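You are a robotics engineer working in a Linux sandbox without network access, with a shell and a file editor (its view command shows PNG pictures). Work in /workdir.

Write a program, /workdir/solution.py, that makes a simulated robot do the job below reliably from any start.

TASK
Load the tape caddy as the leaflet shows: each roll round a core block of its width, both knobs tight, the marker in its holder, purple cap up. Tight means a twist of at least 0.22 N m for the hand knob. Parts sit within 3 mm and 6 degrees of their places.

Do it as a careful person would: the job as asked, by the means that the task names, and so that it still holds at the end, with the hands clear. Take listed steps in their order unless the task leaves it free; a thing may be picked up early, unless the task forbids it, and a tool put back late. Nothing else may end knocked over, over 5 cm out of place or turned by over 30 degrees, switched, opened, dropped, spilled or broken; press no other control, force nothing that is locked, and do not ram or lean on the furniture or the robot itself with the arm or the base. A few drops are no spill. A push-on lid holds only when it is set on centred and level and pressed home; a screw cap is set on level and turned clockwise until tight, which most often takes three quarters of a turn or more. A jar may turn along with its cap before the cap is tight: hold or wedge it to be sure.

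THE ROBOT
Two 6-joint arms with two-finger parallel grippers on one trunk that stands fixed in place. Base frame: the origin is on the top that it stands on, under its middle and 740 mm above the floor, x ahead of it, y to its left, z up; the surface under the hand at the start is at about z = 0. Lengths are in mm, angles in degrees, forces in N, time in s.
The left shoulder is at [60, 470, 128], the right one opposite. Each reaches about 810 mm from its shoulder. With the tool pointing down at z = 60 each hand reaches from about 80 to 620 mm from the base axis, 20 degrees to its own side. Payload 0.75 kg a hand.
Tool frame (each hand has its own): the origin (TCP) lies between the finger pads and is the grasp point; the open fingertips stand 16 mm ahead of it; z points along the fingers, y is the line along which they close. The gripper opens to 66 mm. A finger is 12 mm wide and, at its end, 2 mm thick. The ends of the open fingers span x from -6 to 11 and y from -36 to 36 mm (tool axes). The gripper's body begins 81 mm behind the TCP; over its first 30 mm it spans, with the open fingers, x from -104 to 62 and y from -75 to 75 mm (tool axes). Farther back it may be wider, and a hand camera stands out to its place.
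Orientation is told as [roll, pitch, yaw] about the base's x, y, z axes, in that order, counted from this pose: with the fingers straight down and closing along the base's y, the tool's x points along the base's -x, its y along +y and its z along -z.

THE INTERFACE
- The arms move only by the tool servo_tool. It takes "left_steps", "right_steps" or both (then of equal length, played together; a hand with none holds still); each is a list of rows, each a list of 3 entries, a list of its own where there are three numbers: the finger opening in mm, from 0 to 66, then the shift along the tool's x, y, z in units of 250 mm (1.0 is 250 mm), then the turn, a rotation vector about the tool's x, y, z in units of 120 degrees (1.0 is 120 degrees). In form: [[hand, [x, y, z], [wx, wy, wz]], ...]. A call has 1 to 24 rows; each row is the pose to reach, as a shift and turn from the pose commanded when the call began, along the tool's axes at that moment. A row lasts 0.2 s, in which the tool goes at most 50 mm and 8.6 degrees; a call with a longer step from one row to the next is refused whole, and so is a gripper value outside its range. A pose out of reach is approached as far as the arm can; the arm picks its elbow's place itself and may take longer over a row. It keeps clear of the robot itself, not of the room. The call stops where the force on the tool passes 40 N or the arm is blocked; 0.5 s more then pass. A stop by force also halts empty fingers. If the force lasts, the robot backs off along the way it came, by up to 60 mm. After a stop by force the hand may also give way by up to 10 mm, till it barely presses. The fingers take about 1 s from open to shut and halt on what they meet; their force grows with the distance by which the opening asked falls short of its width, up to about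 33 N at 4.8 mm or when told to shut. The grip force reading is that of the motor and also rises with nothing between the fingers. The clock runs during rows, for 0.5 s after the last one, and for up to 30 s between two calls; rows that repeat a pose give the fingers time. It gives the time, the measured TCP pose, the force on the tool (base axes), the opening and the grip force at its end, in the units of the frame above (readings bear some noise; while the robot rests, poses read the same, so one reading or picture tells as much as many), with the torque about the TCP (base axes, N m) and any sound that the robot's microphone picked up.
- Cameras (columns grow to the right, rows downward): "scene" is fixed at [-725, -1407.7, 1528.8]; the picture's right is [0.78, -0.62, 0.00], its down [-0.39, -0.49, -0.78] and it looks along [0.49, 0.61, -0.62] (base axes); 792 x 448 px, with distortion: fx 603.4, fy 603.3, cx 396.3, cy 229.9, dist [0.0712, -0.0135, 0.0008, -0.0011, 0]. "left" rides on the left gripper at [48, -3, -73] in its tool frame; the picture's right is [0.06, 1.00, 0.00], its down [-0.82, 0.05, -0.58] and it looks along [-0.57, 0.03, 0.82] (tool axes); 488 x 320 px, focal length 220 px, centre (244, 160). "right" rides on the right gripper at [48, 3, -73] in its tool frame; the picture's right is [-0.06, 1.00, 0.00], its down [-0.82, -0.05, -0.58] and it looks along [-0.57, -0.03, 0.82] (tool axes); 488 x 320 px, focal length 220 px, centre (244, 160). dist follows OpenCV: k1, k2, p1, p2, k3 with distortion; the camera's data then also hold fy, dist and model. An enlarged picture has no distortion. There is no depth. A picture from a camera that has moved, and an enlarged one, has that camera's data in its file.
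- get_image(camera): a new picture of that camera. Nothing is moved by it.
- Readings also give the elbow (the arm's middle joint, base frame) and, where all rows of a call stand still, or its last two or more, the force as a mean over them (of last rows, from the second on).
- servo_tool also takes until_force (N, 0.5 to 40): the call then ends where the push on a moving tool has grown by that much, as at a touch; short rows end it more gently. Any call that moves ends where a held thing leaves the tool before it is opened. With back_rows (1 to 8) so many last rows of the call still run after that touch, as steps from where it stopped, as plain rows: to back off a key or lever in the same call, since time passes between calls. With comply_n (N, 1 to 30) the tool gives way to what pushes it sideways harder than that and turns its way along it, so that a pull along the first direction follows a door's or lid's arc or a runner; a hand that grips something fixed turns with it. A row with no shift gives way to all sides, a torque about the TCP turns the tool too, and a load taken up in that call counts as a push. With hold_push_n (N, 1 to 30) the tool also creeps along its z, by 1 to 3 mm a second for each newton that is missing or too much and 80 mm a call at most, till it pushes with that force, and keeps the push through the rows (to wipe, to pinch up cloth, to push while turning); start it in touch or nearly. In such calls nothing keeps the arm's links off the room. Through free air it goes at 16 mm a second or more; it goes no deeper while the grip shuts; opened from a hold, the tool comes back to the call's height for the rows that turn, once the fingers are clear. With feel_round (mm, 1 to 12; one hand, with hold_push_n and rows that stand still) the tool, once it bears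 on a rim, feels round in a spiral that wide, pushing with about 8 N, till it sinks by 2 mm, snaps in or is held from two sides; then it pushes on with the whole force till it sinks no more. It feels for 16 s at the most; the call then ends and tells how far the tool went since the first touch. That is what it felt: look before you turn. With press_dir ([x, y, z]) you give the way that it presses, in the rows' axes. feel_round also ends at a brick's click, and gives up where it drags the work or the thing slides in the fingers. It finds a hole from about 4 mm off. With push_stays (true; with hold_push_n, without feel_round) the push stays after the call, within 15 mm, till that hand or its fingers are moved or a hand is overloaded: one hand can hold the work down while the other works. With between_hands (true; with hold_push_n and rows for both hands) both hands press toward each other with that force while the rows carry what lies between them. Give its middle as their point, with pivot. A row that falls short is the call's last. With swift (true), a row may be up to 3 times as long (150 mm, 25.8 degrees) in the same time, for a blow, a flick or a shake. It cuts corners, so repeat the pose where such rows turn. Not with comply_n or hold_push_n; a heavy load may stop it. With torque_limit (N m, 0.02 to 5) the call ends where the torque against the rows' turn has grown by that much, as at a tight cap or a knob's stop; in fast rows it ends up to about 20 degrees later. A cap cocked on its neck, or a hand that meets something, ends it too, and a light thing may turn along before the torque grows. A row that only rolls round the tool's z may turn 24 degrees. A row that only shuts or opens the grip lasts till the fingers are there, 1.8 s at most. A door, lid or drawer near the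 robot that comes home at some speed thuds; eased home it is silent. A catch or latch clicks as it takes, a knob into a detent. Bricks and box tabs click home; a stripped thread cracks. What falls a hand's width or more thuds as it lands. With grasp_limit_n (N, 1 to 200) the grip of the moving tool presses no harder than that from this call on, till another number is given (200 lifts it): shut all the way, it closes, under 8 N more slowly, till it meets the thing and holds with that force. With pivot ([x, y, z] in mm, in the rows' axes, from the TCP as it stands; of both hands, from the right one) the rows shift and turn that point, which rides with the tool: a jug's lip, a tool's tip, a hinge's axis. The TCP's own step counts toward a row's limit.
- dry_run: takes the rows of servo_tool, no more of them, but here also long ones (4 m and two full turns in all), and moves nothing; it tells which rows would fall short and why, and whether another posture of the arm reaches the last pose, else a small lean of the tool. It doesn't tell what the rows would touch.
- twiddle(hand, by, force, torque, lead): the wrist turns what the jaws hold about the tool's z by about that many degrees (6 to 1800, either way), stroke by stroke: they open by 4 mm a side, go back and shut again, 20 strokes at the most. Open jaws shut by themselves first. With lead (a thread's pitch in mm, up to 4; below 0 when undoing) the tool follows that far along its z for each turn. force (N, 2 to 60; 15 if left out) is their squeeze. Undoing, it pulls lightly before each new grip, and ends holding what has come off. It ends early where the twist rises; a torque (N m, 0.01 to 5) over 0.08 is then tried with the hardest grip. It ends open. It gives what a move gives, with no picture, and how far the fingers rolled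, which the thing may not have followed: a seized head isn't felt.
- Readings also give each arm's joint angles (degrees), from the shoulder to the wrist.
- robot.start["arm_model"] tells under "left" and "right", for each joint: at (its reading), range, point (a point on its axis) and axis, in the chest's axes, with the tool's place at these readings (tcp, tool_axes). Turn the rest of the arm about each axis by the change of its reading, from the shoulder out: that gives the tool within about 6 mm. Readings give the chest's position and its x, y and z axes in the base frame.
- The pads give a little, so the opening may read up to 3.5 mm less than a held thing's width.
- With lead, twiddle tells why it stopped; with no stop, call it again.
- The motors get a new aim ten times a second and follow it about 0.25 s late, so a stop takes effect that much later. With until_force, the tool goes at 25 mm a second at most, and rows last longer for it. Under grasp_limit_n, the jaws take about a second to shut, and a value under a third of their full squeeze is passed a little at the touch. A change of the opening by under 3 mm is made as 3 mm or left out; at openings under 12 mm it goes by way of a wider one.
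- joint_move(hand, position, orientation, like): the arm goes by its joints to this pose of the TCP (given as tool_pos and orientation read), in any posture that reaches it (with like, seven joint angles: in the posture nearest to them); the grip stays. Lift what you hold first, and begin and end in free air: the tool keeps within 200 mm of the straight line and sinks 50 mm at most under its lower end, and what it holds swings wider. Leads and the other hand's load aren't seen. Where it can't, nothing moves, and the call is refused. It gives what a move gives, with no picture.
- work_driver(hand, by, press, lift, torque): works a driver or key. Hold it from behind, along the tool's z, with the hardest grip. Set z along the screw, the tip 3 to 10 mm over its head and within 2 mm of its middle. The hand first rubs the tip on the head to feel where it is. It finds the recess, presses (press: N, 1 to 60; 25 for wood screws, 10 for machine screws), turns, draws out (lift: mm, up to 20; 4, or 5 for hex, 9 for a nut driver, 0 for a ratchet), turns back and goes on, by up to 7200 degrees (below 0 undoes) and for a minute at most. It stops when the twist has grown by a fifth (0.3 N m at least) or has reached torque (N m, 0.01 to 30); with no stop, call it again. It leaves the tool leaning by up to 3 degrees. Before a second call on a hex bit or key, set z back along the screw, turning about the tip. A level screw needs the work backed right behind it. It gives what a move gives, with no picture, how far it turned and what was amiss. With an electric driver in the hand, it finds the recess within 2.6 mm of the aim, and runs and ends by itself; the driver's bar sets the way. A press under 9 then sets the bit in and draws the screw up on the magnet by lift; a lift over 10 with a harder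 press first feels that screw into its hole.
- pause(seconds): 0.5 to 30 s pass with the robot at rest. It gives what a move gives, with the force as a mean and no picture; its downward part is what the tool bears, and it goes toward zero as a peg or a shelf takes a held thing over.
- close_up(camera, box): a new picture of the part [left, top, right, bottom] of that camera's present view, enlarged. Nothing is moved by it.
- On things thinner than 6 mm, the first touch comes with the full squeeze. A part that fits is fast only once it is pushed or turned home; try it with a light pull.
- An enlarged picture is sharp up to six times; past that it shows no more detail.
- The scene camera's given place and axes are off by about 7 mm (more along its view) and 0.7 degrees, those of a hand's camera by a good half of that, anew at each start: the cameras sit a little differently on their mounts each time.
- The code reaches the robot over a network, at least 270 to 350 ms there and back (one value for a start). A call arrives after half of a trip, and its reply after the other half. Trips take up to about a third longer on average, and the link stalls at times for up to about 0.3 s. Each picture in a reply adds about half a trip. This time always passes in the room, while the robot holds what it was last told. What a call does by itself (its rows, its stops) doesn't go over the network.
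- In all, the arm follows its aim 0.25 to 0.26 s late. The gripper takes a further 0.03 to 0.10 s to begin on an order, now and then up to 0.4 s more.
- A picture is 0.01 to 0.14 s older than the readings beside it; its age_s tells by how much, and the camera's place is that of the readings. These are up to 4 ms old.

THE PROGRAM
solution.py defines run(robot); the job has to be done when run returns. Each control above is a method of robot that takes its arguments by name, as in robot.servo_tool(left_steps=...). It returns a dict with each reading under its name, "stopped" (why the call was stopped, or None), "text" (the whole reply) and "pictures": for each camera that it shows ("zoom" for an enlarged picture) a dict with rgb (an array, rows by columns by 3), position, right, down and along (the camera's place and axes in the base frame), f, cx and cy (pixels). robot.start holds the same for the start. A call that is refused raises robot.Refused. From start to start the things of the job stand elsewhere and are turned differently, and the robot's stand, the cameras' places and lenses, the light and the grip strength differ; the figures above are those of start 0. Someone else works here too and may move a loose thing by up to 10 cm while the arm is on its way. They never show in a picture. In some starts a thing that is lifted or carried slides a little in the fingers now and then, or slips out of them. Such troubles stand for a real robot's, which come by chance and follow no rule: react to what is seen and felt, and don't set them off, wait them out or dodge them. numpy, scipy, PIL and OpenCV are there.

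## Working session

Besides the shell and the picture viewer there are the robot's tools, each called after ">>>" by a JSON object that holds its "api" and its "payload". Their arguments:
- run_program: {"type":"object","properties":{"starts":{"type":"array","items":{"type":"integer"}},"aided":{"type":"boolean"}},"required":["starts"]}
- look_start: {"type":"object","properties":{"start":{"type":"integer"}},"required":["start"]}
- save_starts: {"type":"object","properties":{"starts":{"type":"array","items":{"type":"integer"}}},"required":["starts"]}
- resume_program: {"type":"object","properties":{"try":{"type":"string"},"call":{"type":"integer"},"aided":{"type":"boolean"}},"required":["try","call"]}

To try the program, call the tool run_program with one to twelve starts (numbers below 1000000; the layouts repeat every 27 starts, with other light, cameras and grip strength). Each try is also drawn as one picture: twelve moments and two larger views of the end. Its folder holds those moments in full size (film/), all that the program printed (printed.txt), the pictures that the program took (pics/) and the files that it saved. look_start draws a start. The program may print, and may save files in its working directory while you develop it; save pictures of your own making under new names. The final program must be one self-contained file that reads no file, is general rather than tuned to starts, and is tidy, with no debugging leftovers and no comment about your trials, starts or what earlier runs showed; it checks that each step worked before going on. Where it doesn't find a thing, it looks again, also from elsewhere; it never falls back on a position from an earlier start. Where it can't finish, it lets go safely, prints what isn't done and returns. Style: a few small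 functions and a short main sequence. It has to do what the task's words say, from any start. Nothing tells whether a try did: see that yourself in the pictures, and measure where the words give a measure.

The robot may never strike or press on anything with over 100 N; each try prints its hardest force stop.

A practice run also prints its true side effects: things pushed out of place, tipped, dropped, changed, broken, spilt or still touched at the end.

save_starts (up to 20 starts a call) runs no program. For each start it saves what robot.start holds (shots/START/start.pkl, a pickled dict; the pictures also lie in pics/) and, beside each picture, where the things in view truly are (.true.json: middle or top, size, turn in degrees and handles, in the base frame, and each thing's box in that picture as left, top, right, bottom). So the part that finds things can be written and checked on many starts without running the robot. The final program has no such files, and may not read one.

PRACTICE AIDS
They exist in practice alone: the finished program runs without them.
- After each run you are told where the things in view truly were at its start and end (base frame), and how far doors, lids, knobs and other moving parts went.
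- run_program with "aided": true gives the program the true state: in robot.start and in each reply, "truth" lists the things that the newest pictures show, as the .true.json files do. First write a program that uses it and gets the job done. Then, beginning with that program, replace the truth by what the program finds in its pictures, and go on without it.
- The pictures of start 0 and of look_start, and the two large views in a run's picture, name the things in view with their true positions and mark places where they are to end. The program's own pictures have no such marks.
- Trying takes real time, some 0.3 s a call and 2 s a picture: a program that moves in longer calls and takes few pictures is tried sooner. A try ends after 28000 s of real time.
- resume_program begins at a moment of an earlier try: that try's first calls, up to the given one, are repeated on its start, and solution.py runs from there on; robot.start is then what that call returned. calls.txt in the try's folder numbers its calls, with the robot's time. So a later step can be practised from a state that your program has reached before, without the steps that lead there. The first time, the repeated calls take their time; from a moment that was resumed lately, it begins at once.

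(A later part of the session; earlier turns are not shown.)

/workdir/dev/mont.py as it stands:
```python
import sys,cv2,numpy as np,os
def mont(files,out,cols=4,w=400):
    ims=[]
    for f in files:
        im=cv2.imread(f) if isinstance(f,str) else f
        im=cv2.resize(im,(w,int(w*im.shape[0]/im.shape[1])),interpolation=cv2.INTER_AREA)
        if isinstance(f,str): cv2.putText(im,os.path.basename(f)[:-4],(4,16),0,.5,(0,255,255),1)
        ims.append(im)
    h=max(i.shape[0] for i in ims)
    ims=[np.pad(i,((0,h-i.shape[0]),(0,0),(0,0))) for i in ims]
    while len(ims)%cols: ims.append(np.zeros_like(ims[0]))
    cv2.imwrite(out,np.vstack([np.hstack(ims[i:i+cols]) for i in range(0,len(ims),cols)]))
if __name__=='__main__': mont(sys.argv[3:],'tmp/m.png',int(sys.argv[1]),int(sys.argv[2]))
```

```bash
cd /workdir && cat src/e_arm.py src/f_calib.py
```

```text
# ---------------------------------------------------------------- the arms

OPEN = 66.0
JOINTS = [0, 1, 3, 4, 5, 6]
OFFSETS, SAG, MOUNT = slice(0, 6), slice(6, 8), slice(8, 14)
ERROR_SPREAD = np.r_[np.full(6, 2 * DEG), 0.5 * DEG, 0.5 * DEG, spread(3, 3, 0.4, 0.4)]


class Link:
    """The robot's controls, with the latest readings kept."""

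    def __init__(self, robot):
        self.robot, self.state = robot, robot.start

    def call(self, control, **arguments):
        reply = getattr(self.robot, control)(**arguments)
        if "left_tool_pos" in reply:
            self.state = reply
        return reply


class Arm:
    def __init__(self, link, name):
        self.link, self.name = link, name
        self.side = 1 if name == "left" else -1
        self.model = link.robot.start["arm_model"][name]
        self.chest = np.array(link.robot.start["chest position"])
        self.errors = np.zeros(14)  # joint offsets, sag of shoulder and elbow, camera mount
        self.doubt = 6.0            # how far the fingers may be from where the camera expects them
        self.asked_gap, self.held, self.grip = OPEN, None, None

    def read(self, key):
        return self.link.state[f"{self.name}_{key}"]

    def joints(self):
        return np.array(self.read("joint angles"))[JOINTS]

    def gap(self):
        return self.read("finger_gap")

    def read_tool(self):
        return pose(*self.read("tool_pos"), *self.read("orientation")[::-1]) @ DOWN

    def chain(self, joints):
        """A point on each joint's axis, the axes and the tool's pose at these joint angles."""
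        T, points, axes = pose(*self.chest), [], []
        for j, angle in zip(JOINTS, joints):
            point, axis = np.array(self.model["point"][j]), np.array(self.model["axis"][j])
            points.append(apply(T, point))
            axes.append(T[:3, :3] @ axis)
            T = T @ turn_about(point, axis, (angle - self.model["at"][j]) * DEG)
        tool = pose(*self.model["tcp"])
        tool[:3, :3] = np.array(self.model["tool_axes"]).T
        return np.array(points), np.array(axes), T @ tool

    def error_angles(self, points, axes):
        """How each joint's true angle depends on the offsets and the sag."""
        table = np.eye(6, 8)
        for k, j in enumerate((1, 2)):
            table[j, 6 + k] = np.cross(points[4] - points[j], [0, 0, -1]) @ axes[j] / 500
        return table

    def bend(self, joints):
        """The motion that takes a pose as read to the true one."""
        points, axes, _ = self.chain(joints)
        T = np.eye(4)
        for point, axis, angle in zip(points, axes, self.error_angles(points, axes) @ self.errors[:8]):
            T = T @ turn_about(point, axis, angle)
        return T

    def tool(self):
        return self.bend(self.joints()) @ self.read_tool()

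    def bearing(self, T):
        """The direction from the shoulder to T."""
        way = T[:3, 3] - self.chest - self.model["point"][0]
        return np.arctan2(way[1], way[0]) / DEG

    def look(self):
        return View(self, self.link.call("get_image", camera=self.name)["pictures"][self.name])

    def rates(self, joints):
        """The tool's twist for a turn of each joint by one radian."""
        points, axes, tool = self.chain(joints)
        return np.vstack([np.cross(axes, tool[:3, 3] - points).T, axes.T])

    def rows(self, poses):
        """The rows that lead through these true poses."""
        joints, read, rows = self.joints(), self.read_tool(), []
        remainder, scale = inv(self.chain(joints)[2]) @ read, spread(1, 1, 0.3, 0.3)
        for T in poses:
            miss = twist_to(self.bend(joints) @ self.chain(joints)[2] @ remainder, T) / scale
            rates = self.rates(joints) / scale[:, None]
            joints = joints + np.linalg.solve(rates.T @ rates + 200 * np.eye(6), rates.T @ miss) / DEG
            twist = twist_to(np.eye(4), inv(self.bend(joints) @ read) @ T) / spread(250, 250, 120, 120)
            rows.append([self.asked_gap, *twist.round(6).reshape(2, 3).tolist()])
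        return {f"{self.name}_steps": rows}

    def command(self, control, **arguments):
        reply = self.link.call(control, **arguments)
        if self.held:
            self.held.pose = self.tool() @ self.grip
        if reply["stopped"]: note("stopped", self.name, reply["stopped"][:110].replace("the force on the tool changed by as much as was asked; the commanded pose now lies","TOUCH"), self.tool()[:3, 3], self.read("ft_force"))  #DBG
        return reply

    def follow(self, poses, **options):
        """Gives why the arm was stopped on its way through the poses, or None."""
        return self.command("servo_tool", **self.rows(poses), **options)["stopped"]

    def jaws(self, gap):
        self.asked_gap = float(np.clip(gap, 0, OPEN))
        self.follow([self.tool()] * 2)

    def path(self, start, goal, step=40.0, turn=7.6):
        """Poses on the straight way to goal; the wrist turns the way round that its joint allows."""
        first, last = (wrapped(yaw_of(T @ DOWN) + 40 * self.side) for T in (start, goal))
        rest = twist_to(start, nudged(goal, np.r_[0, 0, 0, 0, 0, (first - last) * DEG]))
        angle = np.hypot(last - first, np.linalg.norm(rest[3:]) / DEG)
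        count = int(max(np.linalg.norm(rest[:3]) / step, angle / turn)) + 1
        return [nudged(nudged(start, t * rest), np.r_[0, 0, 0, 0, 0, t * (last - first) * DEG])
                for t in np.arange(1, count + 1) / count]

    def glide(self, poses):
        if stopped := self.follow(poses):
            raise Trouble(f"the {self.name} arm was stopped: {stopped}")

    def move(self, goal, step=40.0):
        while len(poses := self.path(self.tool(), goal, step)) > 23:
            self.glide(poses[:20])
            if np.linalg.norm(twist_to(self.tool(), poses[19]) / spread(60, 60, 20, 20)) > 1:
                raise Trouble(f"the {self.name} arm fell short")
        self.glide(poses + poses[-1:])

    def feel(self, goal, force=12.0, within=1.5):
        """Go slowly down to goal, but no farther than to a touch; gives how far above it the hand then is."""
        for _ in range(3):
            start = self.tool()
            step = max(4.0, np.linalg.norm(twist_to(start, goal)[:3]) / 22)
            stopped = self.follow(self.path(start, goal, step), until_force=force)
            note("feel", twist_to(self.tool(), goal) / spread(1, 1, 1, 1), self.read("ft_force"))  #DBG
            if stopped or self.tool()[2, 3] < goal[2, 3] + within:
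                break
        return self.tool()[2, 3] - goal[2, 3]

    def settle(self, goal, within=0.7, tries=8):
        """Come to goal with every joint moving as it will on the way down, so that friction is taken up."""
        for attempt in range(tries):
            tool = self.tool()
            error = twist_to(tool, goal)
            if attempt: note("  settle", error / spread(1, 1, 1, 1))  #DBG
            if attempt and (np.abs(error) < spread(within, 2.5, 0.6, 0.5 * within + 0.1)).all():
                break
            rates = self.rates(self.joints())
            sinking = np.linalg.lstsq(rates, [0, 0, -1, 0, 0, 0], rcond=None)[0] / DEG
            senses = np.where(np.abs(sinking) > 0.02, np.sign(sinking), 1)
            back = -rates @ (senses * [0.6, 2.2, 1.8, 1.0, 1.3, 1.0] * DEG)
            back[2] = max(back[2], 18)
            aim = nudged(tool, error * (1 if attempt < 2 else 0.7))
            self.glide([nudged(aim, back * k) for k in (0.7, 1, 1, 0.7, 0.4, 0.2, 0, 0)])

    def reaches(self, goal):
        return "fall short" not in self.link.call("dry_run", **self.rows(self.path(self.tool(), goal, 100, 20)))["text"]

# ---------------------------------------------------------------- calibration

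CADDY_AREA = (270, 510, -120, 120)


def camera_rates(view, origin):
    """The camera's twist about origin for a change in each of its arm's errors."""
    points, axes, _ = view.arm.chain(view.joints)
    joints = np.vstack([np.cross(axes, origin - points).T, axes.T]) @ view.arm.error_angles(points, axes)
    tool = view.tool[:3, :3]
    mount = np.block([[tool, np.cross(tool.T, origin - view.camera[:3, 3]).T], [np.zeros((3, 3)), tool]])
    return np.hstack([joints, mount])


def adjust(arms, views, parts, evidence):
    """One least-squares step for the arms' errors and the places of parts that stand level."""
    first = {arm: 14 * k for k, arm in enumerate(arms)}
    first.update({part: 14 * len(arms) + 3 * k for k, part in enumerate(parts)})
    stiffness = np.r_[np.tile(ERROR_SPREAD, len(arms)), np.tile([100, 100, 0.2], len(parts))] ** -2.0
    H = np.diag(stiffness)
    g = -stiffness * np.concatenate([arm.errors for arm in arms] + [np.zeros(3 * len(parts))])
    level = np.eye(6)[:, [0, 1, 5]]
    for view in views:
        for part in parts:
            h, pull = evidence(view, part)
            rates = np.hstack([-camera_rates(view, part.pose[:3, 3]), level])
            at = np.r_[first[view.arm] + np.arange(14), first[part] + np.arange(3)]
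            H[np.ix_(at, at)] += rates.T @ h @ rates
            g[at] += rates.T @ pull
    step = np.linalg.solve(H, g)
    for arm in arms:
        arm.errors = arm.errors + step[first[arm]:][:14]
    for part in parts:
        part.pose = nudged(part.pose, level @ step[first[part]:][:3])
    for view in views:
        view.update()



def refine(arms, views, parts, reaches):
    """Adjust the arms' errors and the parts' places to the edges in all views."""
    for reach in reaches:
        adjust(arms, views, parts, lambda view, part: softened(view, part, *edge_evidence(view, part, parts, reach)[:2]))


def caddy_as_seen(view):
    """The caddy's pose in the camera's frame, from this picture alone, or None."""
    tries = [Part(CADDY, T) for T in candidates([view], CADDY, CADDY_AREA, lambda grid: 0, 4)]
    matches = [fit(part, [view], [], spread(30, 20, 5, 8), (25, 18, 12, 8, 5, 3, 2, 1.5, 1)) for part in tries]
    return inv(view.camera) @ tries[np.argmax(matches)].pose if max(matches) > 0.7 else None


def calibrate(arms, views):
    """Find the caddy and the arms' errors together."""
    sights = {view: T for view in views if (T := caddy_as_seen(view)) is not None}
    if min(sum(view.arm is arm for view in sights) for arm in arms) < 3:
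        raise Trouble("the caddy was not found")
    seen = [view.camera @ T for view, T in sights.items()]
    caddy = Part(CADDY, pose(*np.median([T[:2, 3] for T in seen], axis=0), 0, np.median([yaw_of(T) for T in seen])))

    def evidence(view, part):
        miss, sigma = twist_to(part.pose, view.camera @ sights[view]), spread(1.5, 1.5, 0.7, 0.4)
        h = np.diag(sigma ** -2.0) / (1 + ((miss / sigma) ** 2).sum() / 20)
        return h, h @ miss

    for _ in range(8):
        adjust(arms, list(sights), [caddy], evidence)
    for view in views:
        view.update()
    refine(arms, views, [caddy], (6, 4, 2.5, 1.5, 1, 1))
    for arm in arms:
        arm.doubt = 2.0
    return caddy
```

```bash
cd /workdir && cat src/g_scene.py src/h_handle.py src/i_job.py
```

```text
# ---------------------------------------------------------------- the scene

# Poses to look from: x, distance to the arm's own side, z, yaw toward the middle, pitch.
CADDY_LOOKS = ((250, 90, 250, 0, 0), (330, 150, 240, 70, 0), (390, 100, 210, 90, 0), (390, 70, 200, 125, 0),
               (380, 160, 220, 90, -20), (350, 50, 200, 45, 0), (270, 10, 190, -10, 0), (240, 40, 210, 20, 15))
TABLE_LOOKS = ((200, 130, 250, -10, 0), (190, 290, 280, 0, 0), (320, 290, 280, 0, 0), (430, 330, 230, 0, 0),
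               (340, 310, 260, -85, 0), (310, 400, 260, 100, 0), (330, 300, 260, 165, 0))
REST = (280, 350, 260, 45, 0)
TABLE = (60, 620, -580, 580)
LOOSE = [THICK] * 3 + [THIN] * 2 + list(ROLLS) + [YOKE, KNOB, KNOB, MARKER]
HAND = (((-15, -75, -111), (15, 75, -81)), ((25, -22, -111), (62, 22, -62)),
        ((-104, -22, -135), (-60, 22, -95)), ((-35, -35, -230), (35, 35, -111)))


def posture(arm, x, y, z, yaw, pitch):
    return pose(x, arm.side * y, z, -arm.side * yaw, pitch) @ DOWN


def hand_hulls(gap):
    boxes = [np.vstack([np.c_[-np.eye(3), low], np.c_[np.eye(3), np.negative(high)]]) for low, high in HAND]
    return finger_hulls(gap, 0) + boxes


def overlap(a, b):
    """Do two parts claim the same room?"""
    points = apply(inv(a.pose) @ b.pose, b.shape.cloud * [1, 1, 0] + [0, 0, 12])
    return ((points @ a.shape.hulls[0][:, :3].T + a.shape.hulls[0][:, 3]).max(1) < -3).any()


class Scene:
    """Both arms and all that they have seen."""

    def __init__(self, robot):
        link = Link(robot)
        self.arms = self.left, self.right = Arm(link, "left"), Arm(link, "right")
        self.caddy, self.parts = None, []

    def others(self, part):
        return [other for other in self.parts if other is not part]

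    def level(self, points):
        """The height of what a part would stand on."""
        height = np.zeros(points.shape[:-1])
        for part in self.parts:
            if part.shape in (TRAY, CADDY):
                over = (np.abs(apply(inv(part.pose), points)[..., :2]) < part.shape.outline[0]).all(-1)
                height[over] = TRAY_FLOOR if part.shape is TRAY else PLATE_TOP
        return height

    def rate(self, part, views, others):
        """Fit a standing part to the views and tell how well its edges and its colour agree with them."""
        match = fit(part, views, others, spread(6, 0.3, 0.05, 10), (7, 4, 2.5, 1.5, 1))
        colour = face_colour(views, part, others)
        return 0.0 if colour is None else match * likeness(colour, part.shape.colour) ** 0.25

    def find(self, shapes, views, area, others, guesses=()):
        """Those of the shapes that the views show standing within area, clear of the other parts."""
        tries = [Part(shape, T) for shape in dict.fromkeys(shapes)
                 for T in [*guesses, *candidates(views, shape, area, self.level, shapes.count(shape) + 3)]]
        rating = {part: self.rate(part, views, others) for part in tries}
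        found, solid = [], [other for other in others if other.shape not in (TRAY, CADDY)]
        for part in sorted(tries, key=rating.get, reverse=True):
            wanted = sum(other.shape is part.shape for other in found) < shapes.count(part.shape)
            if wanted and rating[part] > 0.45 and not any(overlap(part, b) or overlap(b, part) for b in solid + found):
                found.append(part)
                note("found", part.shape.name, part.pose[:3, 3], yaw_of(part.pose), rating[part], face_colour(views, part, others))  #DBG
        return found

    def tour(self, arm, looks):
        self.rest(self.left if arm is self.right else self.right)
        views = []
        for look in looks:
            self.travel(arm, posture(arm, *look)) if not views else arm.move(posture(arm, *look))
            views.append(arm.look())
        return views

    def survey(self):
        """Calibrate on the caddy, then find the trays and every loose part."""
        tours = [self.tour(arm, CADDY_LOOKS + TABLE_LOOKS) for arm in (self.right, self.left)]
        self.inventory(tours)

    def inventory(self, tours):
        views = tours[0] + tours[1]
        self.caddy = calibrate(self.arms, [view for tour in tours for view in tour[:len(CADDY_LOOKS)]])
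        self.parts = [self.caddy]
        for view in views:
            view.update()
        for tour, area in zip(tours, ((230, 530, -420, -180), (230, 530, 180, 420))):
            trays = [Part(TRAY, T) for T in candidates(tour, TRAY, area, lambda grid: 0, 1)]
            self.parts.append(max(trays, key=lambda tray: self.rate(tray, tour, self.parts)))
        self.parts += self.find(LOOSE, views, TABLE, self.parts)
        refine(self.arms, views, [part for part in self.parts if part.shape not in (TRAY, MARKER)], (3, 2, 1.5, 1))
        for arm in self.arms: note(arm.name, arm.errors[:8] / DEG, arm.errors[8:11], arm.errors[11:] / DEG)  #DBG
        note("caddy", self.caddy.pose[:3, 3], yaw_of(self.caddy.pose))  #DBG

    def confirm(self, arm, part):
        """Look at a standing part again and tell whether it is still there; if not, search for it."""
        probe = Part(part.shape, part.pose)
        view = arm.look()
        rating = self.rate(probe, [view], self.others(part))
        show(view, [probe], "confirm")  #DBG
        note("confirm", part.shape.name, rating, twist_to(part.pose, probe.pose) / spread(1, 1, 1, 1))  #DBG
        if rating > 0.5:
            part.pose = probe.pose
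        else:
            self.search(arm, part)
        return rating > 0.5

    def search(self, arm, part):
        """Look for a part round its last place, then all over the table."""
        x, y = part.pose[:2, 3]
        views = []
        for turn in (0, 50, -50):
            bearing = arm.bearing(part.pose) + turn
            self.travel(arm, pose(x, y, 220, bearing) @ pose(-70) @ DOWN)
            views.append(arm.look())
        found = self.find([part.shape], views, (x - 130, x + 130, y - 130, y + 130), self.others(part))
        if not found:
            views += self.tour(self.right, CADDY_LOOKS[:3] + TABLE_LOOKS) + self.tour(self.left, CADDY_LOOKS[:3] + TABLE_LOOKS)
            found = self.find([part.shape], views, TABLE, self.others(part))
        if not found:
            raise Trouble(f"the {part.shape.name} was not found")
        part.pose = found[0].pose

    def clearance(self, arm, tools, gap, ignored=None):
        """The least distance of the hand, and of what it holds, from everything else at these poses."""
        cloud = np.vstack([apply(part.pose, part.shape.cloud) for part in self.parts if part not in (arm.held, ignored)])
        bodies = [(np.eye(4), hull) for hull in hand_hulls(gap)]
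        bodies += [(arm.grip, hull) for hull in arm.held.shape.hulls] if arm.held else []
        least = np.inf
        for tool in tools:
            for frame, hull in bodies:
                least = min(least, (apply(inv(tool @ frame), cloud) @ hull[:, :3].T + hull[:, 3]).max(1).min())
        return least

    def travel(self, arm, goal):
        """Rise as far as needed, cross over and come down to goal."""
        start = arm.tool()
        for height in np.arange(max(start[2, 3], goal[2, 3]), 330, 8):
            ends = [raised(T, height - T[2, 3]) for T in (start, goal)]
            if not self.parts or self.clearance(arm, ends[:1] + arm.path(*ends, 20), arm.asked_gap) > 18:
                break
        for waypoint in (*ends, goal):
            if np.linalg.norm(twist_to(arm.tool(), waypoint) / spread(12, 10, 3, 3)) > 1:
                arm.move(waypoint)

    def rest(self, arm):
        """Take the arm back to its own side."""
        if arm.side * arm.tool()[1, 3] < REST[1] - 80:
            self.travel(arm, posture(arm, *REST))


# ---------------------------------------------------------------- handling

# How each kind of part is held: width between the fingers, depth of the fingertips, lean of the hand.
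GRASPS = {THICK: (34, 20, 20), THIN: (34, 15, 20), YOKE: (32, 10, 15), KNOB: (32, 14, 0), MARKER: (18, 24, 20),
          **{shape: (shape.radius - 38, 17, 26 if shape is GREEN else 0) for shape in ROLLS}}
SPOTS = ((205, 0), (195, 50), (195, -50), (175, 0), (190, 100), (190, -100))


def holds(shape, arm, lean):
    """Poses of the tool in a part's frame; a roll is taken by its wall."""
    width, bite, _ = GRASPS[shape]
    aside = -arm.side * (shape.radius - width / 2) if shape in ROLLS else 0
    pads = pose({YOKE: -38, KNOB: 0}.get(shape, PAD_X), aside, shape.top - bite / 2, pitch=-lean) @ DOWN @ pose(z=bite / 2 - 16)
    return [pose(yaw=yaw) @ pads for yaw in np.arange(22.5 if shape is KNOB else 0, 360, shape.period or 15)]


def best_hold(scene, arm, part, leans, gap):
    """The hold in reach that has most room and turns the wrist least, or None."""
    def cost(hold):
        tool = part.pose @ hold
        room = scene.clearance(arm, [tool, tool @ pose(z=-30)], gap, part)
        return np.inf if room < 1 else abs(wrapped(yaw_of(tool @ DOWN) - arm.bearing(tool))) - 25 * min(room, 8)

    for lean in leans:
        for hold in sorted(holds(part.shape, arm, lean), key=cost)[:8]:
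            if cost(hold) < np.inf and arm.reaches(part.pose @ hold) and arm.reaches(part.pose @ hold @ pose(z=-50)):
                return hold
    return None


def best_fit(part, views, others, prior, starts):
    """Fit the part from the first start, or from another one that matches clearly better."""
    tries = [Part(part.shape, T) for T in starts]
    matches = [fit(probe, views, others, prior) for probe in tries]
    best = np.argmax(matches) if max(matches) > matches[0] + 0.04 else 0
    part.pose = tries[best].pose
    return matches[best]


def regard(scene, arm):
    """Measure how the part lies in the hand."""
    view, part = arm.look(), arm.held
    slips = [pose(*(way * axis)) for way in (-3, 3) for axis in np.eye(3)] + [pose(pitch=-7), pose(pitch=7)]
    for _ in range(3):
        starts = [view.tool @ slip @ inv(view.tool) @ part.pose for slip in [np.eye(4)] + slips]
        match = best_fit(part, [view], scene.others(part), spread(4, 4, 4, 4), starts)
        if match > 0.75:
            break
    note("regard", part.shape.name, match, twist_to(arm.grip, inv(view.tool) @ part.pose) / spread(1, 1, 1, 1), arm.gap())  #DBG
    show(view, [part], "regard")  #DBG
    arm.grip = inv(view.tool) @ part.pose


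def pick(scene, arm, part, leans):
    """Take the part up; False if this arm has no hold on it."""
    width = GRASPS[part.shape][0]
    scene.rest(scene.left if arm is scene.right else scene.right)
    for _ in range(4):
        hold = best_hold(scene, arm, part, leans, width + 20)
        if hold is None:
            return False
        note("pick", arm.name, part.shape.name, (part.pose @ hold)[:3, 3], yaw_of(part.pose @ hold @ DOWN))  #DBG
        arm.asked_gap = OPEN
        scene.travel(arm, part.pose @ hold @ pose(z=-85))
        if not scene.confirm(arm, part):
            continue
        arm.asked_gap = width + 20
        arm.move(part.pose @ hold @ pose(z=-36), step=20)
        if not scene.confirm(arm, part):
            continue
        if arm.feel(part.pose @ hold @ pose(z=-9), within=4) < 6:
            arm.feel(part.pose @ hold)
        arm.jaws(0)
        note("gap", arm.gap(), arm.read("grip_force"))  #DBG
        arm.held, arm.grip = part, inv(arm.tool()) @ part.pose
        arm.move(raised(arm.tool(), 45), step=15)
        regard(scene, arm)
        return True
    raise Trouble(f"the {part.shape.name} could not be taken up")


def tool_for(arm, place, heading):
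    """The tool's pose that brings the held part to place, with the hand turned about to heading."""
    turn, period = wrapped(heading - yaw_of(place @ inv(arm.grip) @ DOWN)), arm.held.shape.period
    return place @ pose(yaw=turn - wrapped(turn, period) if period else turn) @ inv(arm.grip)


def release(arm, by=12):
    arm.held = None
    arm.jaws(arm.gap() + by)
    arm.move(raised(arm.tool(), 30), step=10)


def set_down(scene, arm):
    """Put the held part on a free spot of the table that both arms reach."""
    part, heading = arm.held, -90 * arm.side
    tools = [tool_for(arm, pose(x, y, 0, 90), heading) for x, y in SPOTS]
    goal = max(tools, key=lambda tool: min(scene.clearance(arm, [tool], OPEN), 25))
    scene.travel(arm, raised(goal, 45))
    arm.move(raised(goal, 15), step=15)
    arm.feel(raised(goal, -3), 10, 4.5)
    part.pose = pose(*part.pose[:2, 3], 0, yaw_of(part.pose))
    release(arm, 16)


def fetch(scene, arm, part):
    """Get the part into this arm's hand, by way of the table if the arm can't take it as it stands."""
    for _ in range(3):
        if arm.side * part.pose[1, 3] > -110 and pick(scene, arm, part, [GRASPS[part.shape][2]]):
            return
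        giver = scene.left if part.pose[1, 3] > 0 else scene.right
        if not pick(scene, giver, part, [0, 20, -20]):
            break
        set_down(scene, giver)
    raise Trouble(f"the {part.shape.name} is out of reach")


def stack(scene, arm, part, height, aside=ROD_Y):
    """Lower the held block or roll onto this arm's rod."""
    place = scene.caddy.pose @ pose(ROD_X, arm.side * aside, height, 90)
    heading = yaw_of(scene.caddy.pose) - 90 * arm.side
    entry = part.shape.top + 7 if part.shape in ROLLS else STUD_TOP + 6 - height
    scene.travel(arm, raised(tool_for(arm, place, heading), STUD_TOP + 20 - height))
    regard(scene, arm)
    goal = tool_for(arm, place, heading)
    arm.move(raised(goal, entry + 15), step=25)
    snap(scene, "before settle")  #DBG
    arm.settle(raised(goal, entry))
    snap(scene, "settled")  #DBG
    hand_room = goal[2, 3] + 81 / -goal[2, 2] - STUD_TOP
    short = arm.feel(raised(goal, -3 if part.shape in ROLLS else max(-3, 4 - hand_room)), within=4.5)
    snap(scene, "lowered")  #DBG
    if short > 14:
        arm.look()  #DBG
        raise Trouble("stuck")
    release(arm, 11)
    arm.move(raised(arm.tool(), max(STUD_TOP + 40 - arm.tool()[2, 3], 20)), step=25)
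    view = arm.look()
    part.pose = goal @ arm.grip
    match = fit(part, [view], scene.parts, spread(2, 5, 2, 5))
    show(view, [part, scene.caddy], "placed")  #DBG
    note("placed", part.shape.name, match, twist_to(goal @ arm.grip, part.pose) / spread(1, 1, 1, 1))  #DBG


# ---------------------------------------------------------------- the job

STACKS = (("left", THICK, 0), ("right", THIN, 0), ("left", BLUE, 0), ("right", GREEN, 0),
          ("left", THICK, 50), ("right", THICK, 25), ("left", RED, 50), ("right", ORANGE, 25),
          ("right", THIN, 75), ("right", YELLOW, 75))


def choose(scene, arm, shape):
    """A loose part of this shape; the right arm keeps the one that it reaches best."""
    parts = [part for part in scene.parts if part.shape is shape and part.pose[2, 3] < 10]
    return min(parts, key=lambda part: arm.side * part.pose[0, 3])


def load(scene, first=0):
    for k, (name, shape, height) in list(enumerate(STACKS))[first:]:
        scene.step = k  #DBG
        snap(scene, f"step {k}")  #DBG
        arm = getattr(scene, name)
        part = choose(scene, arm, shape)
        fetch(scene, arm, part)
        stack(scene, arm, part, PLATE_TOP + height)
    snap(scene, "stacked")  #DBG
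    yoke = choose(scene, scene.right, YOKE)
    fetch(scene, scene.right, yoke)
    snap(scene, "yoke held")  #DBG
    stack(scene, scene.right, yoke, SHOULDER_TOP, 0)
    snap(scene, "yoke on")  #DBG


def run(robot):
    scene = Scene(robot)
    scene.survey()
    load(scene)
```

```bash
cd /workdir && cat dev/dbg.py dev/build.py dev/e7.py dev/off.py dev/lg.sh; cat runs/013_start0/out.txt | cut -c1-220; ls runs/013_start0 runs/013_start0/ov
```

```text
# ---- dev only
import pickle, time, traceback
_out=[]; _link=[None]
def note(*a):
    with np.printoptions(precision=2,suppress=True,linewidth=200):
        _out.append(f"[{_link[0].n if _link[0] else 0} {_link[0].t if _link[0] else 0:.0f}] "+' '.join(f'{x:.2f}' if isinstance(x,float) else str(x) for x in a))
class Log:
    def __init__(s,robot):
        s.r=robot; s.log=[]; s.Refused=robot.Refused; s.start=robot.start; s.n=0; s.t=0; s.add('start',{},robot.start); _link[0]=s; s.snaps={}
    def add(s,n,k,r):
        d={a:b for a,b in r.items() if a not in('pictures',)}
        d['pictures']={c:{a:b for a,b in p.items() if a!='rgb'} for c,p in r.get('pictures',{}).items()}
        s.log.append((n,k,d)); s.t=r.get('t',s.t)
    def __getattr__(s,n):
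        def f(**k):
            r=getattr(s.r,n)(**k); s.n+=1; s.add(n,k,r); return r
        return f
def dev_wrap(fn):
    def run(robot):
        rb=Log(robot)
        try: fn(rb)
        except Exception: note(traceback.format_exc()); print(traceback.format_exc()[-600:])
        finally:
            pickle.dump(rb.log,open('log.pkl','wb')); pickle.dump(rb.snaps,open('snaps.pkl','wb')); open('out.txt','w').write('\n'.join(_out)+'\n')
    return run
SHAPES={s.name:s for s in LOOSE+[CADDY,TRAY]}
def snap(scene,label):
    L=_link[0]; P=scene.parts
    L.snaps[L.n]=dict(label=label,parts=[(p.shape.name,p.pose.copy()) for p in P],extra={k:v for k,v in vars(scene).items() if isinstance(v,(int,float,str))},
        arms=[dict(errors=a.errors.copy(),asked_gap=a.asked_gap,grip=a.grip,held=P.index(a.held) if a.held else None,model=a.model,chest=a.chest) for a in scene.arms])
    note('SNAP',label)
def restore(robot,run,n):
    s=pickle.load(open(f'/workdir/runs/{run}/snaps.pkl','rb'))[n]
    robot.start=dict(robot.start); robot.start['arm_model']={h:a['model'] for h,a in zip(('left','right'),s['arms'])}; robot.start.setdefault('chest position',s['arms'][0]['chest'])
    robot.log[0][2]['arm_model']=robot.start['arm_model']; robot.n=n; robot.first=n
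    scene=Scene(robot); scene.parts=[Part(SHAPES[k],T) for k,T in s['parts']]; scene.caddy=scene.parts[0]; vars(scene).update(s['extra'])
    for a,d in zip(scene.arms,s['arms']):
        a.errors,a.asked_gap,a.grip,a.doubt=d['errors'],d['asked_gap'],d['grip'],2.0; a.held=None if d['held'] is None else scene.parts[d['held']]
    return scene
def show(view,parts,label):
    import os; os.makedirs('ov',exist_ok=True); k=2
    pickle.dump(dict(image=view.image.round().astype(np.uint8),camera=view.camera,tool=view.tool,gap=view.gap,focal=view.focal,centre=view.centre,fingers=view.fingers,parts=[(p.shape.name,p.pose) for p in parts]),open(f'ov/{_link[0].n:04d}_{label}.pkl','wb'))
    im=cv2.resize(np.clip(view.image[:,:,::-1],0,255).astype(np.uint8),None,fx=k,fy=k,interpolation=cv2.INTER_CUBIC)
    for p in parts:
        X=apply(p.pose,p.shape.edges(apply(inv(p.pose),view.camera[:3,3]))[0]); X=X[view.shows(X,parts)]
        for u in view.project(X)[0]: cv2.circle(im,(int((u[0]+.5)*k),int((u[1]+.5)*k)),1,(255,0,255),-1)
    cv2.imwrite(f'ov/{_link[0].n:04d}_{label}.jpg',im)
def brief(r): return ' | '.join(l for l in r['text'].split('\n') if not l.startswith(('left_','chest','right_')))
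# build.py [final | experiment.py]
import sys,glob
src=''.join(open(f).read() for f in sorted(glob.glob('/workdir/src/*.py')))
if sys.argv[1:]==['final']:
    src=''.join(l for l in src.splitlines(True) if '#DBG' not in l)
else:
    src+=open('/workdir/dev/dbg.py').read()+''.join(open(f).read() for f in sys.argv[1:])+'\nrun=dev_wrap(run)\n'
compile(src,'solution.py','exec'); open('/workdir/solution.py','w').write(src.rstrip()+'\n')
def roll(arm,angle,step,**o):
    n=int(np.ceil(abs(angle)/step)); rows=[[arm.asked_gap,[0,0,0],[0,0,angle*k/n/120]] for k in range(1,n+1)]
    return arm.command('servo_tool',**{arm.name+'_steps':rows},**o)
def run(robot):
    scene=restore(robot,'011_start0',464); arm=scene.right
    marker=choose(scene,arm,MARKER); fetch(scene,arm,marker)
    place=scene.caddy.pose@pose(HOLDER_X,0,PLATE_TOP); heading=arm.bearing(place)
    scene.travel(arm,raised(tool_for(arm,place,heading),50)); regard(scene,arm); note('grip',arm.grip[:3,3],tilt_of(DOWN@arm.grip))
    goal=tool_for(arm,place,heading); arm.settle(raised(goal,35)); arm.feel(raised(goal,-5),10,6); regard(scene,arm); release(arm,16)
    arm.move(raised(arm.tool(),40)); show(arm.look(),[marker],'m')
    knob=choose(scene,arm,KNOB); fetch(scene,arm,knob)
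    place=scene.caddy.pose@pose(ROD_X,arm.side*ROD_Y,STUD_TOP); heading=arm.bearing(place)+140
    scene.travel(arm,raised(tool_for(arm,place,heading),20)); regard(scene,arm); note('grip',arm.grip[:3,3],tilt_of(DOWN@arm.grip))
    goal=tool_for(arm,place,heading); arm.settle(raised(goal,5)); snap(scene,'knob settled')
    arm.feel(raised(goal,-12),8,20); note('knob',arm.held.pose[:3,3]-place[:3,3],arm.joints()); snap(scene,'knob down')
    for k in range(9):
        r=roll(arm,270,18,hold_push_n=4,torque_limit=0.3); note(brief(r)); note(arm.tool()[:3,3]-place[:3,3],arm.joints(),arm.gap(),arm.read('ft_torque'),arm.read('ft_force'))
        arm.held=None; arm.jaws(46); v=arm.look(); knob.pose=place@pose(z=knob.pose[2,3]-place[2,3],yaw=yaw_of(arm.tool()@DOWN)+22.5)
        q=fit(knob,[v],[],spread(1,4,.1,15)); show(v,[knob],'tw'); note('knob',q,knob.pose[:3,3]-place[:3,3],[t['centre']+[t['yaw']] for t in arm.link.robot.log[-1][2]['truth'] if 'knob' in t['name']])
        if r['stopped']: break
        roll(arm,-270,22.5); arm.jaws(0); snap(scene,'regripped')
# offline helpers: rebuild Views from logged runs
import sys,os,glob,json,pickle,types
import numpy as np, cv2
sys.path.insert(0,'/workdir/dev'); from mont import mont
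np.set_printoptions(precision=2,suppress=True,linewidth=190)
def load(parts=None):
    m=types.ModuleType('sol'); src=''.join(open(f).read() for f in sorted(glob.glob('/workdir/src/*.py')))
    m.note=lambda *a:None; open('/workdir/tmp/_sol.py','w').write(src); exec(compile(src,'/workdir/tmp/_sol.py','exec'),m.__dict__); return m
def loadpic(path):
    d=json.load(open(path[:-4]+'.json')); d={k:(np.array(v) if isinstance(v,list) else v) for k,v in d.items()}
    d['rgb']=cv2.imread(path)[:,:,::-1].copy(); return d
class Fake:
    def __init__(s,start): s.start=start; s.last=start; s.Refused=Exception
def views(S,run):
    log=pickle.load(open(run+'/log.pkl','rb')); fs=[f for f in sorted(glob.glob(run+'/pics/*.png'),key=lambda f:int(os.path.basename(f).split('_')[0])) if '/000_' not in f]
    link=S.Link(Fake(log[0][2])); arms={h:S.Arm(link,h) for h in('left','right')}; out=[];k=0
    for i,(n,kw,r) in enumerate(log):
        if 'left_tool_pos' in r: link.state=r
        if n in('get_image','close_up'):
            if kw['camera']!='scene':
                v=S.View(arms[kw['camera']],loadpic(fs[k])); v.file=fs[k]; v.i=i; v.truth=r.get('truth'); out.append(v)
            k+=1
    return log,arms,out
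def draw(S,v,parts,k=2,col=(0,255,0),fingers=False):
    im=cv2.resize(np.clip(v.image[:,:,::-1],0,255).astype(np.uint8),None,fx=k,fy=k,interpolation=cv2.INTER_CUBIC)
    for p in parts:
        X=S.apply(p.pose,p.shape.edges(S.apply(S.inv(p.pose),v.camera[:3,3]))[0]); X=X[v.shows(X,parts)]
        for u in v.project(X)[0]: cv2.circle(im,(int((u[0]+.5)*k),int((u[1]+.5)*k)),1,col,-1)
    if fingers:
        for s in(-1,1):
            for xs in(-1,1):
                for ys in(0,1):
                    u=v.project(S.apply(v.tool,[(xs*h,s*(v.gap/2+ys*t),z) for z,h,t in S.FINGER]))[0]
                    cv2.polylines(im,[np.clip((u+.5)*k,-3000,3000).astype(np.int32)],False,(0,255,255),1)
    return im
def ov(S,path):
    d=pickle.load(open(path,'rb')); v=S.View.__new__(S.View); vars(v).update(d); v.image=d['image'].astype(np.float32)
    sh={s.name:s for s in S.LOOSE+[S.CADDY,S.TRAY]}
    return v,[S.Part(sh[n],T) for n,T in d['parts']]
#!/bin/bash
# lg.sh run [from-pattern] : condensed log
sed -n "/${2:-caddy \[}/,\$p" /workdir/runs/$1/out.txt | grep -v -E '^\[[0-9 ]*\] (found|SNAP (bef|sett|low)|confirm .* 0\.[789][0-9] |gap )' | sed -E 's/ +/ /g; s/\[ /[/g' | cut -c1-160
[466 771] pick right marker [ 504.96 -380.44  114.97] 15.01
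[468 775] confirm marker 0.73 [-3.25 -1.43  0.05 -0.   -0.    0.  ]
[470 777] confirm marker 0.69 [-0.76  0.01  0.06 -0.01 -0.   -0.  ]
[471 780] feel [ 0.44  1.14 -0.07  0.08  0.16 -0.16] [0.6, 0.0, 2.1]
[472 782] feel [ 0.15  0.75 -0.19  0.09  0.15 -0.16] [0.8, -1.1, 2.8]
[473 784] gap 18.00 32.30
[475 785] regard marker 0.82 [ 2.99 -0.18  0.71  0.15  3.41 -0.03] 18.00
[479 793] regard marker 0.78 [-1.03  0.45 -2.39 -0.21 -2.32  0.07] 18.00
[479 793] grip [39.61  0.4  99.7 ] 21.12
[480 796]   settle [ -2.07   0.73 -11.3   -1.09   0.84  -0.25]
[481 799]   settle [ 0.74 -0.64 -0.3   0.08  0.07  0.12]
[482 801]   settle [ 0.04 -0.13  0.88  0.08  0.07  0.12]
[483 802] stopped right stopped in row 3 (right hand): the force on the tool changed by as much as was asked; the commanded pose now l [316.96  -0.67 159.2 ] [-2.8, -7.0, -2.0]
[483 802] feel [  0.46   0.25 -38.92   0.08   0.07   0.12] [-2.8, -7.0, -2.0]
[484 802] regard marker 0.81 [ 6.61  0.81  0.98 -0.28  4.96  0.1 ] 18.00
[490 808] pick right hand knob [ 150.61 -257.95   22.25] 55.21
[493 813] confirm hand knob 0.79 [-0.54  1.05  0.13  0.   -0.    1.06]
[495 815] confirm hand knob 0.86 [-0.44  0.01  0.25  0.   -0.   -0.33]
[496 818] feel [-1.   -0.29 -0.88  0.13  0.11 -0.13] [-0.1, 0.6, 3.2]
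[497 819] feel [-0.87  0.16  0.55 -0.02  0.24  0.36] [0.6, 1.2, 2.2]
[498 821] gap 30.80 33.90
[500 823] regard hand knob 0.81 [ 0.27 -0.29 -1.23 -0.93  1.22  0.95] 30.80
[503 830] regard hand knob 0.87 [-0.22  0.1   0.81  0.88 -2.36 -0.48] 30.80
[503 830] grip [ 0.12  0.63 20.45] 1.30
[504 833]   settle [-5.59  0.35  5.93  0.71 -0.12 -0.  ]
[505 836]   settle [ 2.45  0.49 -9.16 -1.11  0.5  -0.08]
[506 838]   settle [-2.71  1.06  6.07  0.86 -0.48  0.2 ]
[507 840]   settle [ 2.72 -1.19 -8.07 -0.79  0.52 -0.27]
[508 843]   settle [-3.08  0.86  5.81  0.6  -0.36  0.39]
[509 845]   settle [ 3.12 -0.2  -4.11 -0.59  0.27 -0.16]
[510 848]   settle [ 0.74  0.69 -3.83 -0.38  0.24 -0.15]
[511 850] SNAP knob settled
[512 852] stopped right stopped in row 4 (right hand): the force on the tool changed by as much as was asked; the commanded pose now l [391.49 -76.61 162.2 ] [-1.1, -2.1, 0.5]
[512 852] feel [  0.08   0.45 -10.75   0.02   0.07   0.17] [-1.1, -2.1, 0.5]
[512 852] knob [-0.06 -0.45 -1.25] [  50.3   31.9   55.6   -0.5   89.2 -150.1]
[512 852] SNAP knob down
[513 855] t: 855.3 | right joints allow a turn about the tool's z of: [50.0, -290.0]
[513 855] [-0.93 -0.44 16.97] [ 50.3  31.5  56.7  -0.5  88.  119.2] 30.80 [-0.39, 0.14, 0.03] [1.1, 0.3, 12.3]
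[515 857] knob 0.87 [-0.13  0.42 -2.12] [[396.0, -75.0, 152.0, -45.0]]
[517 862] SNAP regripped
[518 865] stopped right stopped in row 11 (right hand): the torque grew by the amount asked; the commanded pose is now the measured on [391.24 -76.77 150.3 ] [3.2, 4.6, 5.5]
[518 865] t: 864.8 | right joints allow a turn about the tool's z of: [170.0, -170.0] | stopped in row 11 (right hand): the torque grew by the amount asked; the commanded pose is now the measured one
[518 865] [-1.08 -0.28  7.3 ] [50.4 31.8 58.1 -0.9 86.9  1.2] 29.30 [0.01, 0.09, -0.13] [3.2, 4.6, 5.5]
[520 866] knob 0.88 [-1.24 -0.13 -2.16] [[396.0, -75.0, 151.0, 164.0]]
runs/013_start0:
calls.txt
film
film.png
log.pkl
out.txt
ov
pics
printed.txt
snaps.pkl
solution.py

runs/013_start0/ov:
0468_confirm.jpg
0468_confirm.pkl
0470_confirm.jpg
0470_confirm.pkl
0475_regard.jpg
0475_regard.pkl
0479_regard.jpg
0479_regard.pkl
0484_regard.jpg
0484_regard.pkl
0488_m.jpg
0488_m.pkl
0493_confirm.jpg
0493_confirm.pkl
0495_confirm.jpg
0495_confirm.pkl
0500_regard.jpg
0500_regard.pkl
0503_regard.jpg
0503_regard.pkl
0515_tw.jpg
0515_tw.pkl
0520_tw.jpg
0520_tw.pkl
```

View /workdir/start0/pics/000_scene.png

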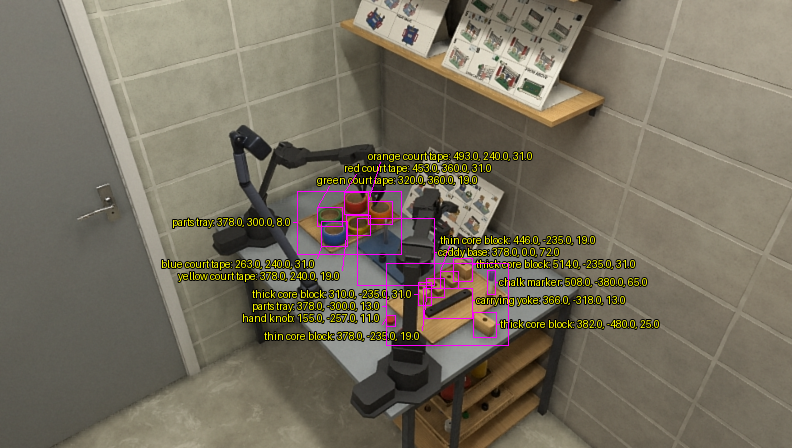

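```bash
cd /workdir && R=runs/013_start0/ov; python3 dev/mont.py 2 800 $R/0470_confirm.jpg $R/0475_regard.jpg $R/0479_regard.jpg $R/0484_regard.jpg $R/0488_m.jpg $R/0515_tw.jpg
```

```text
(no output)
```

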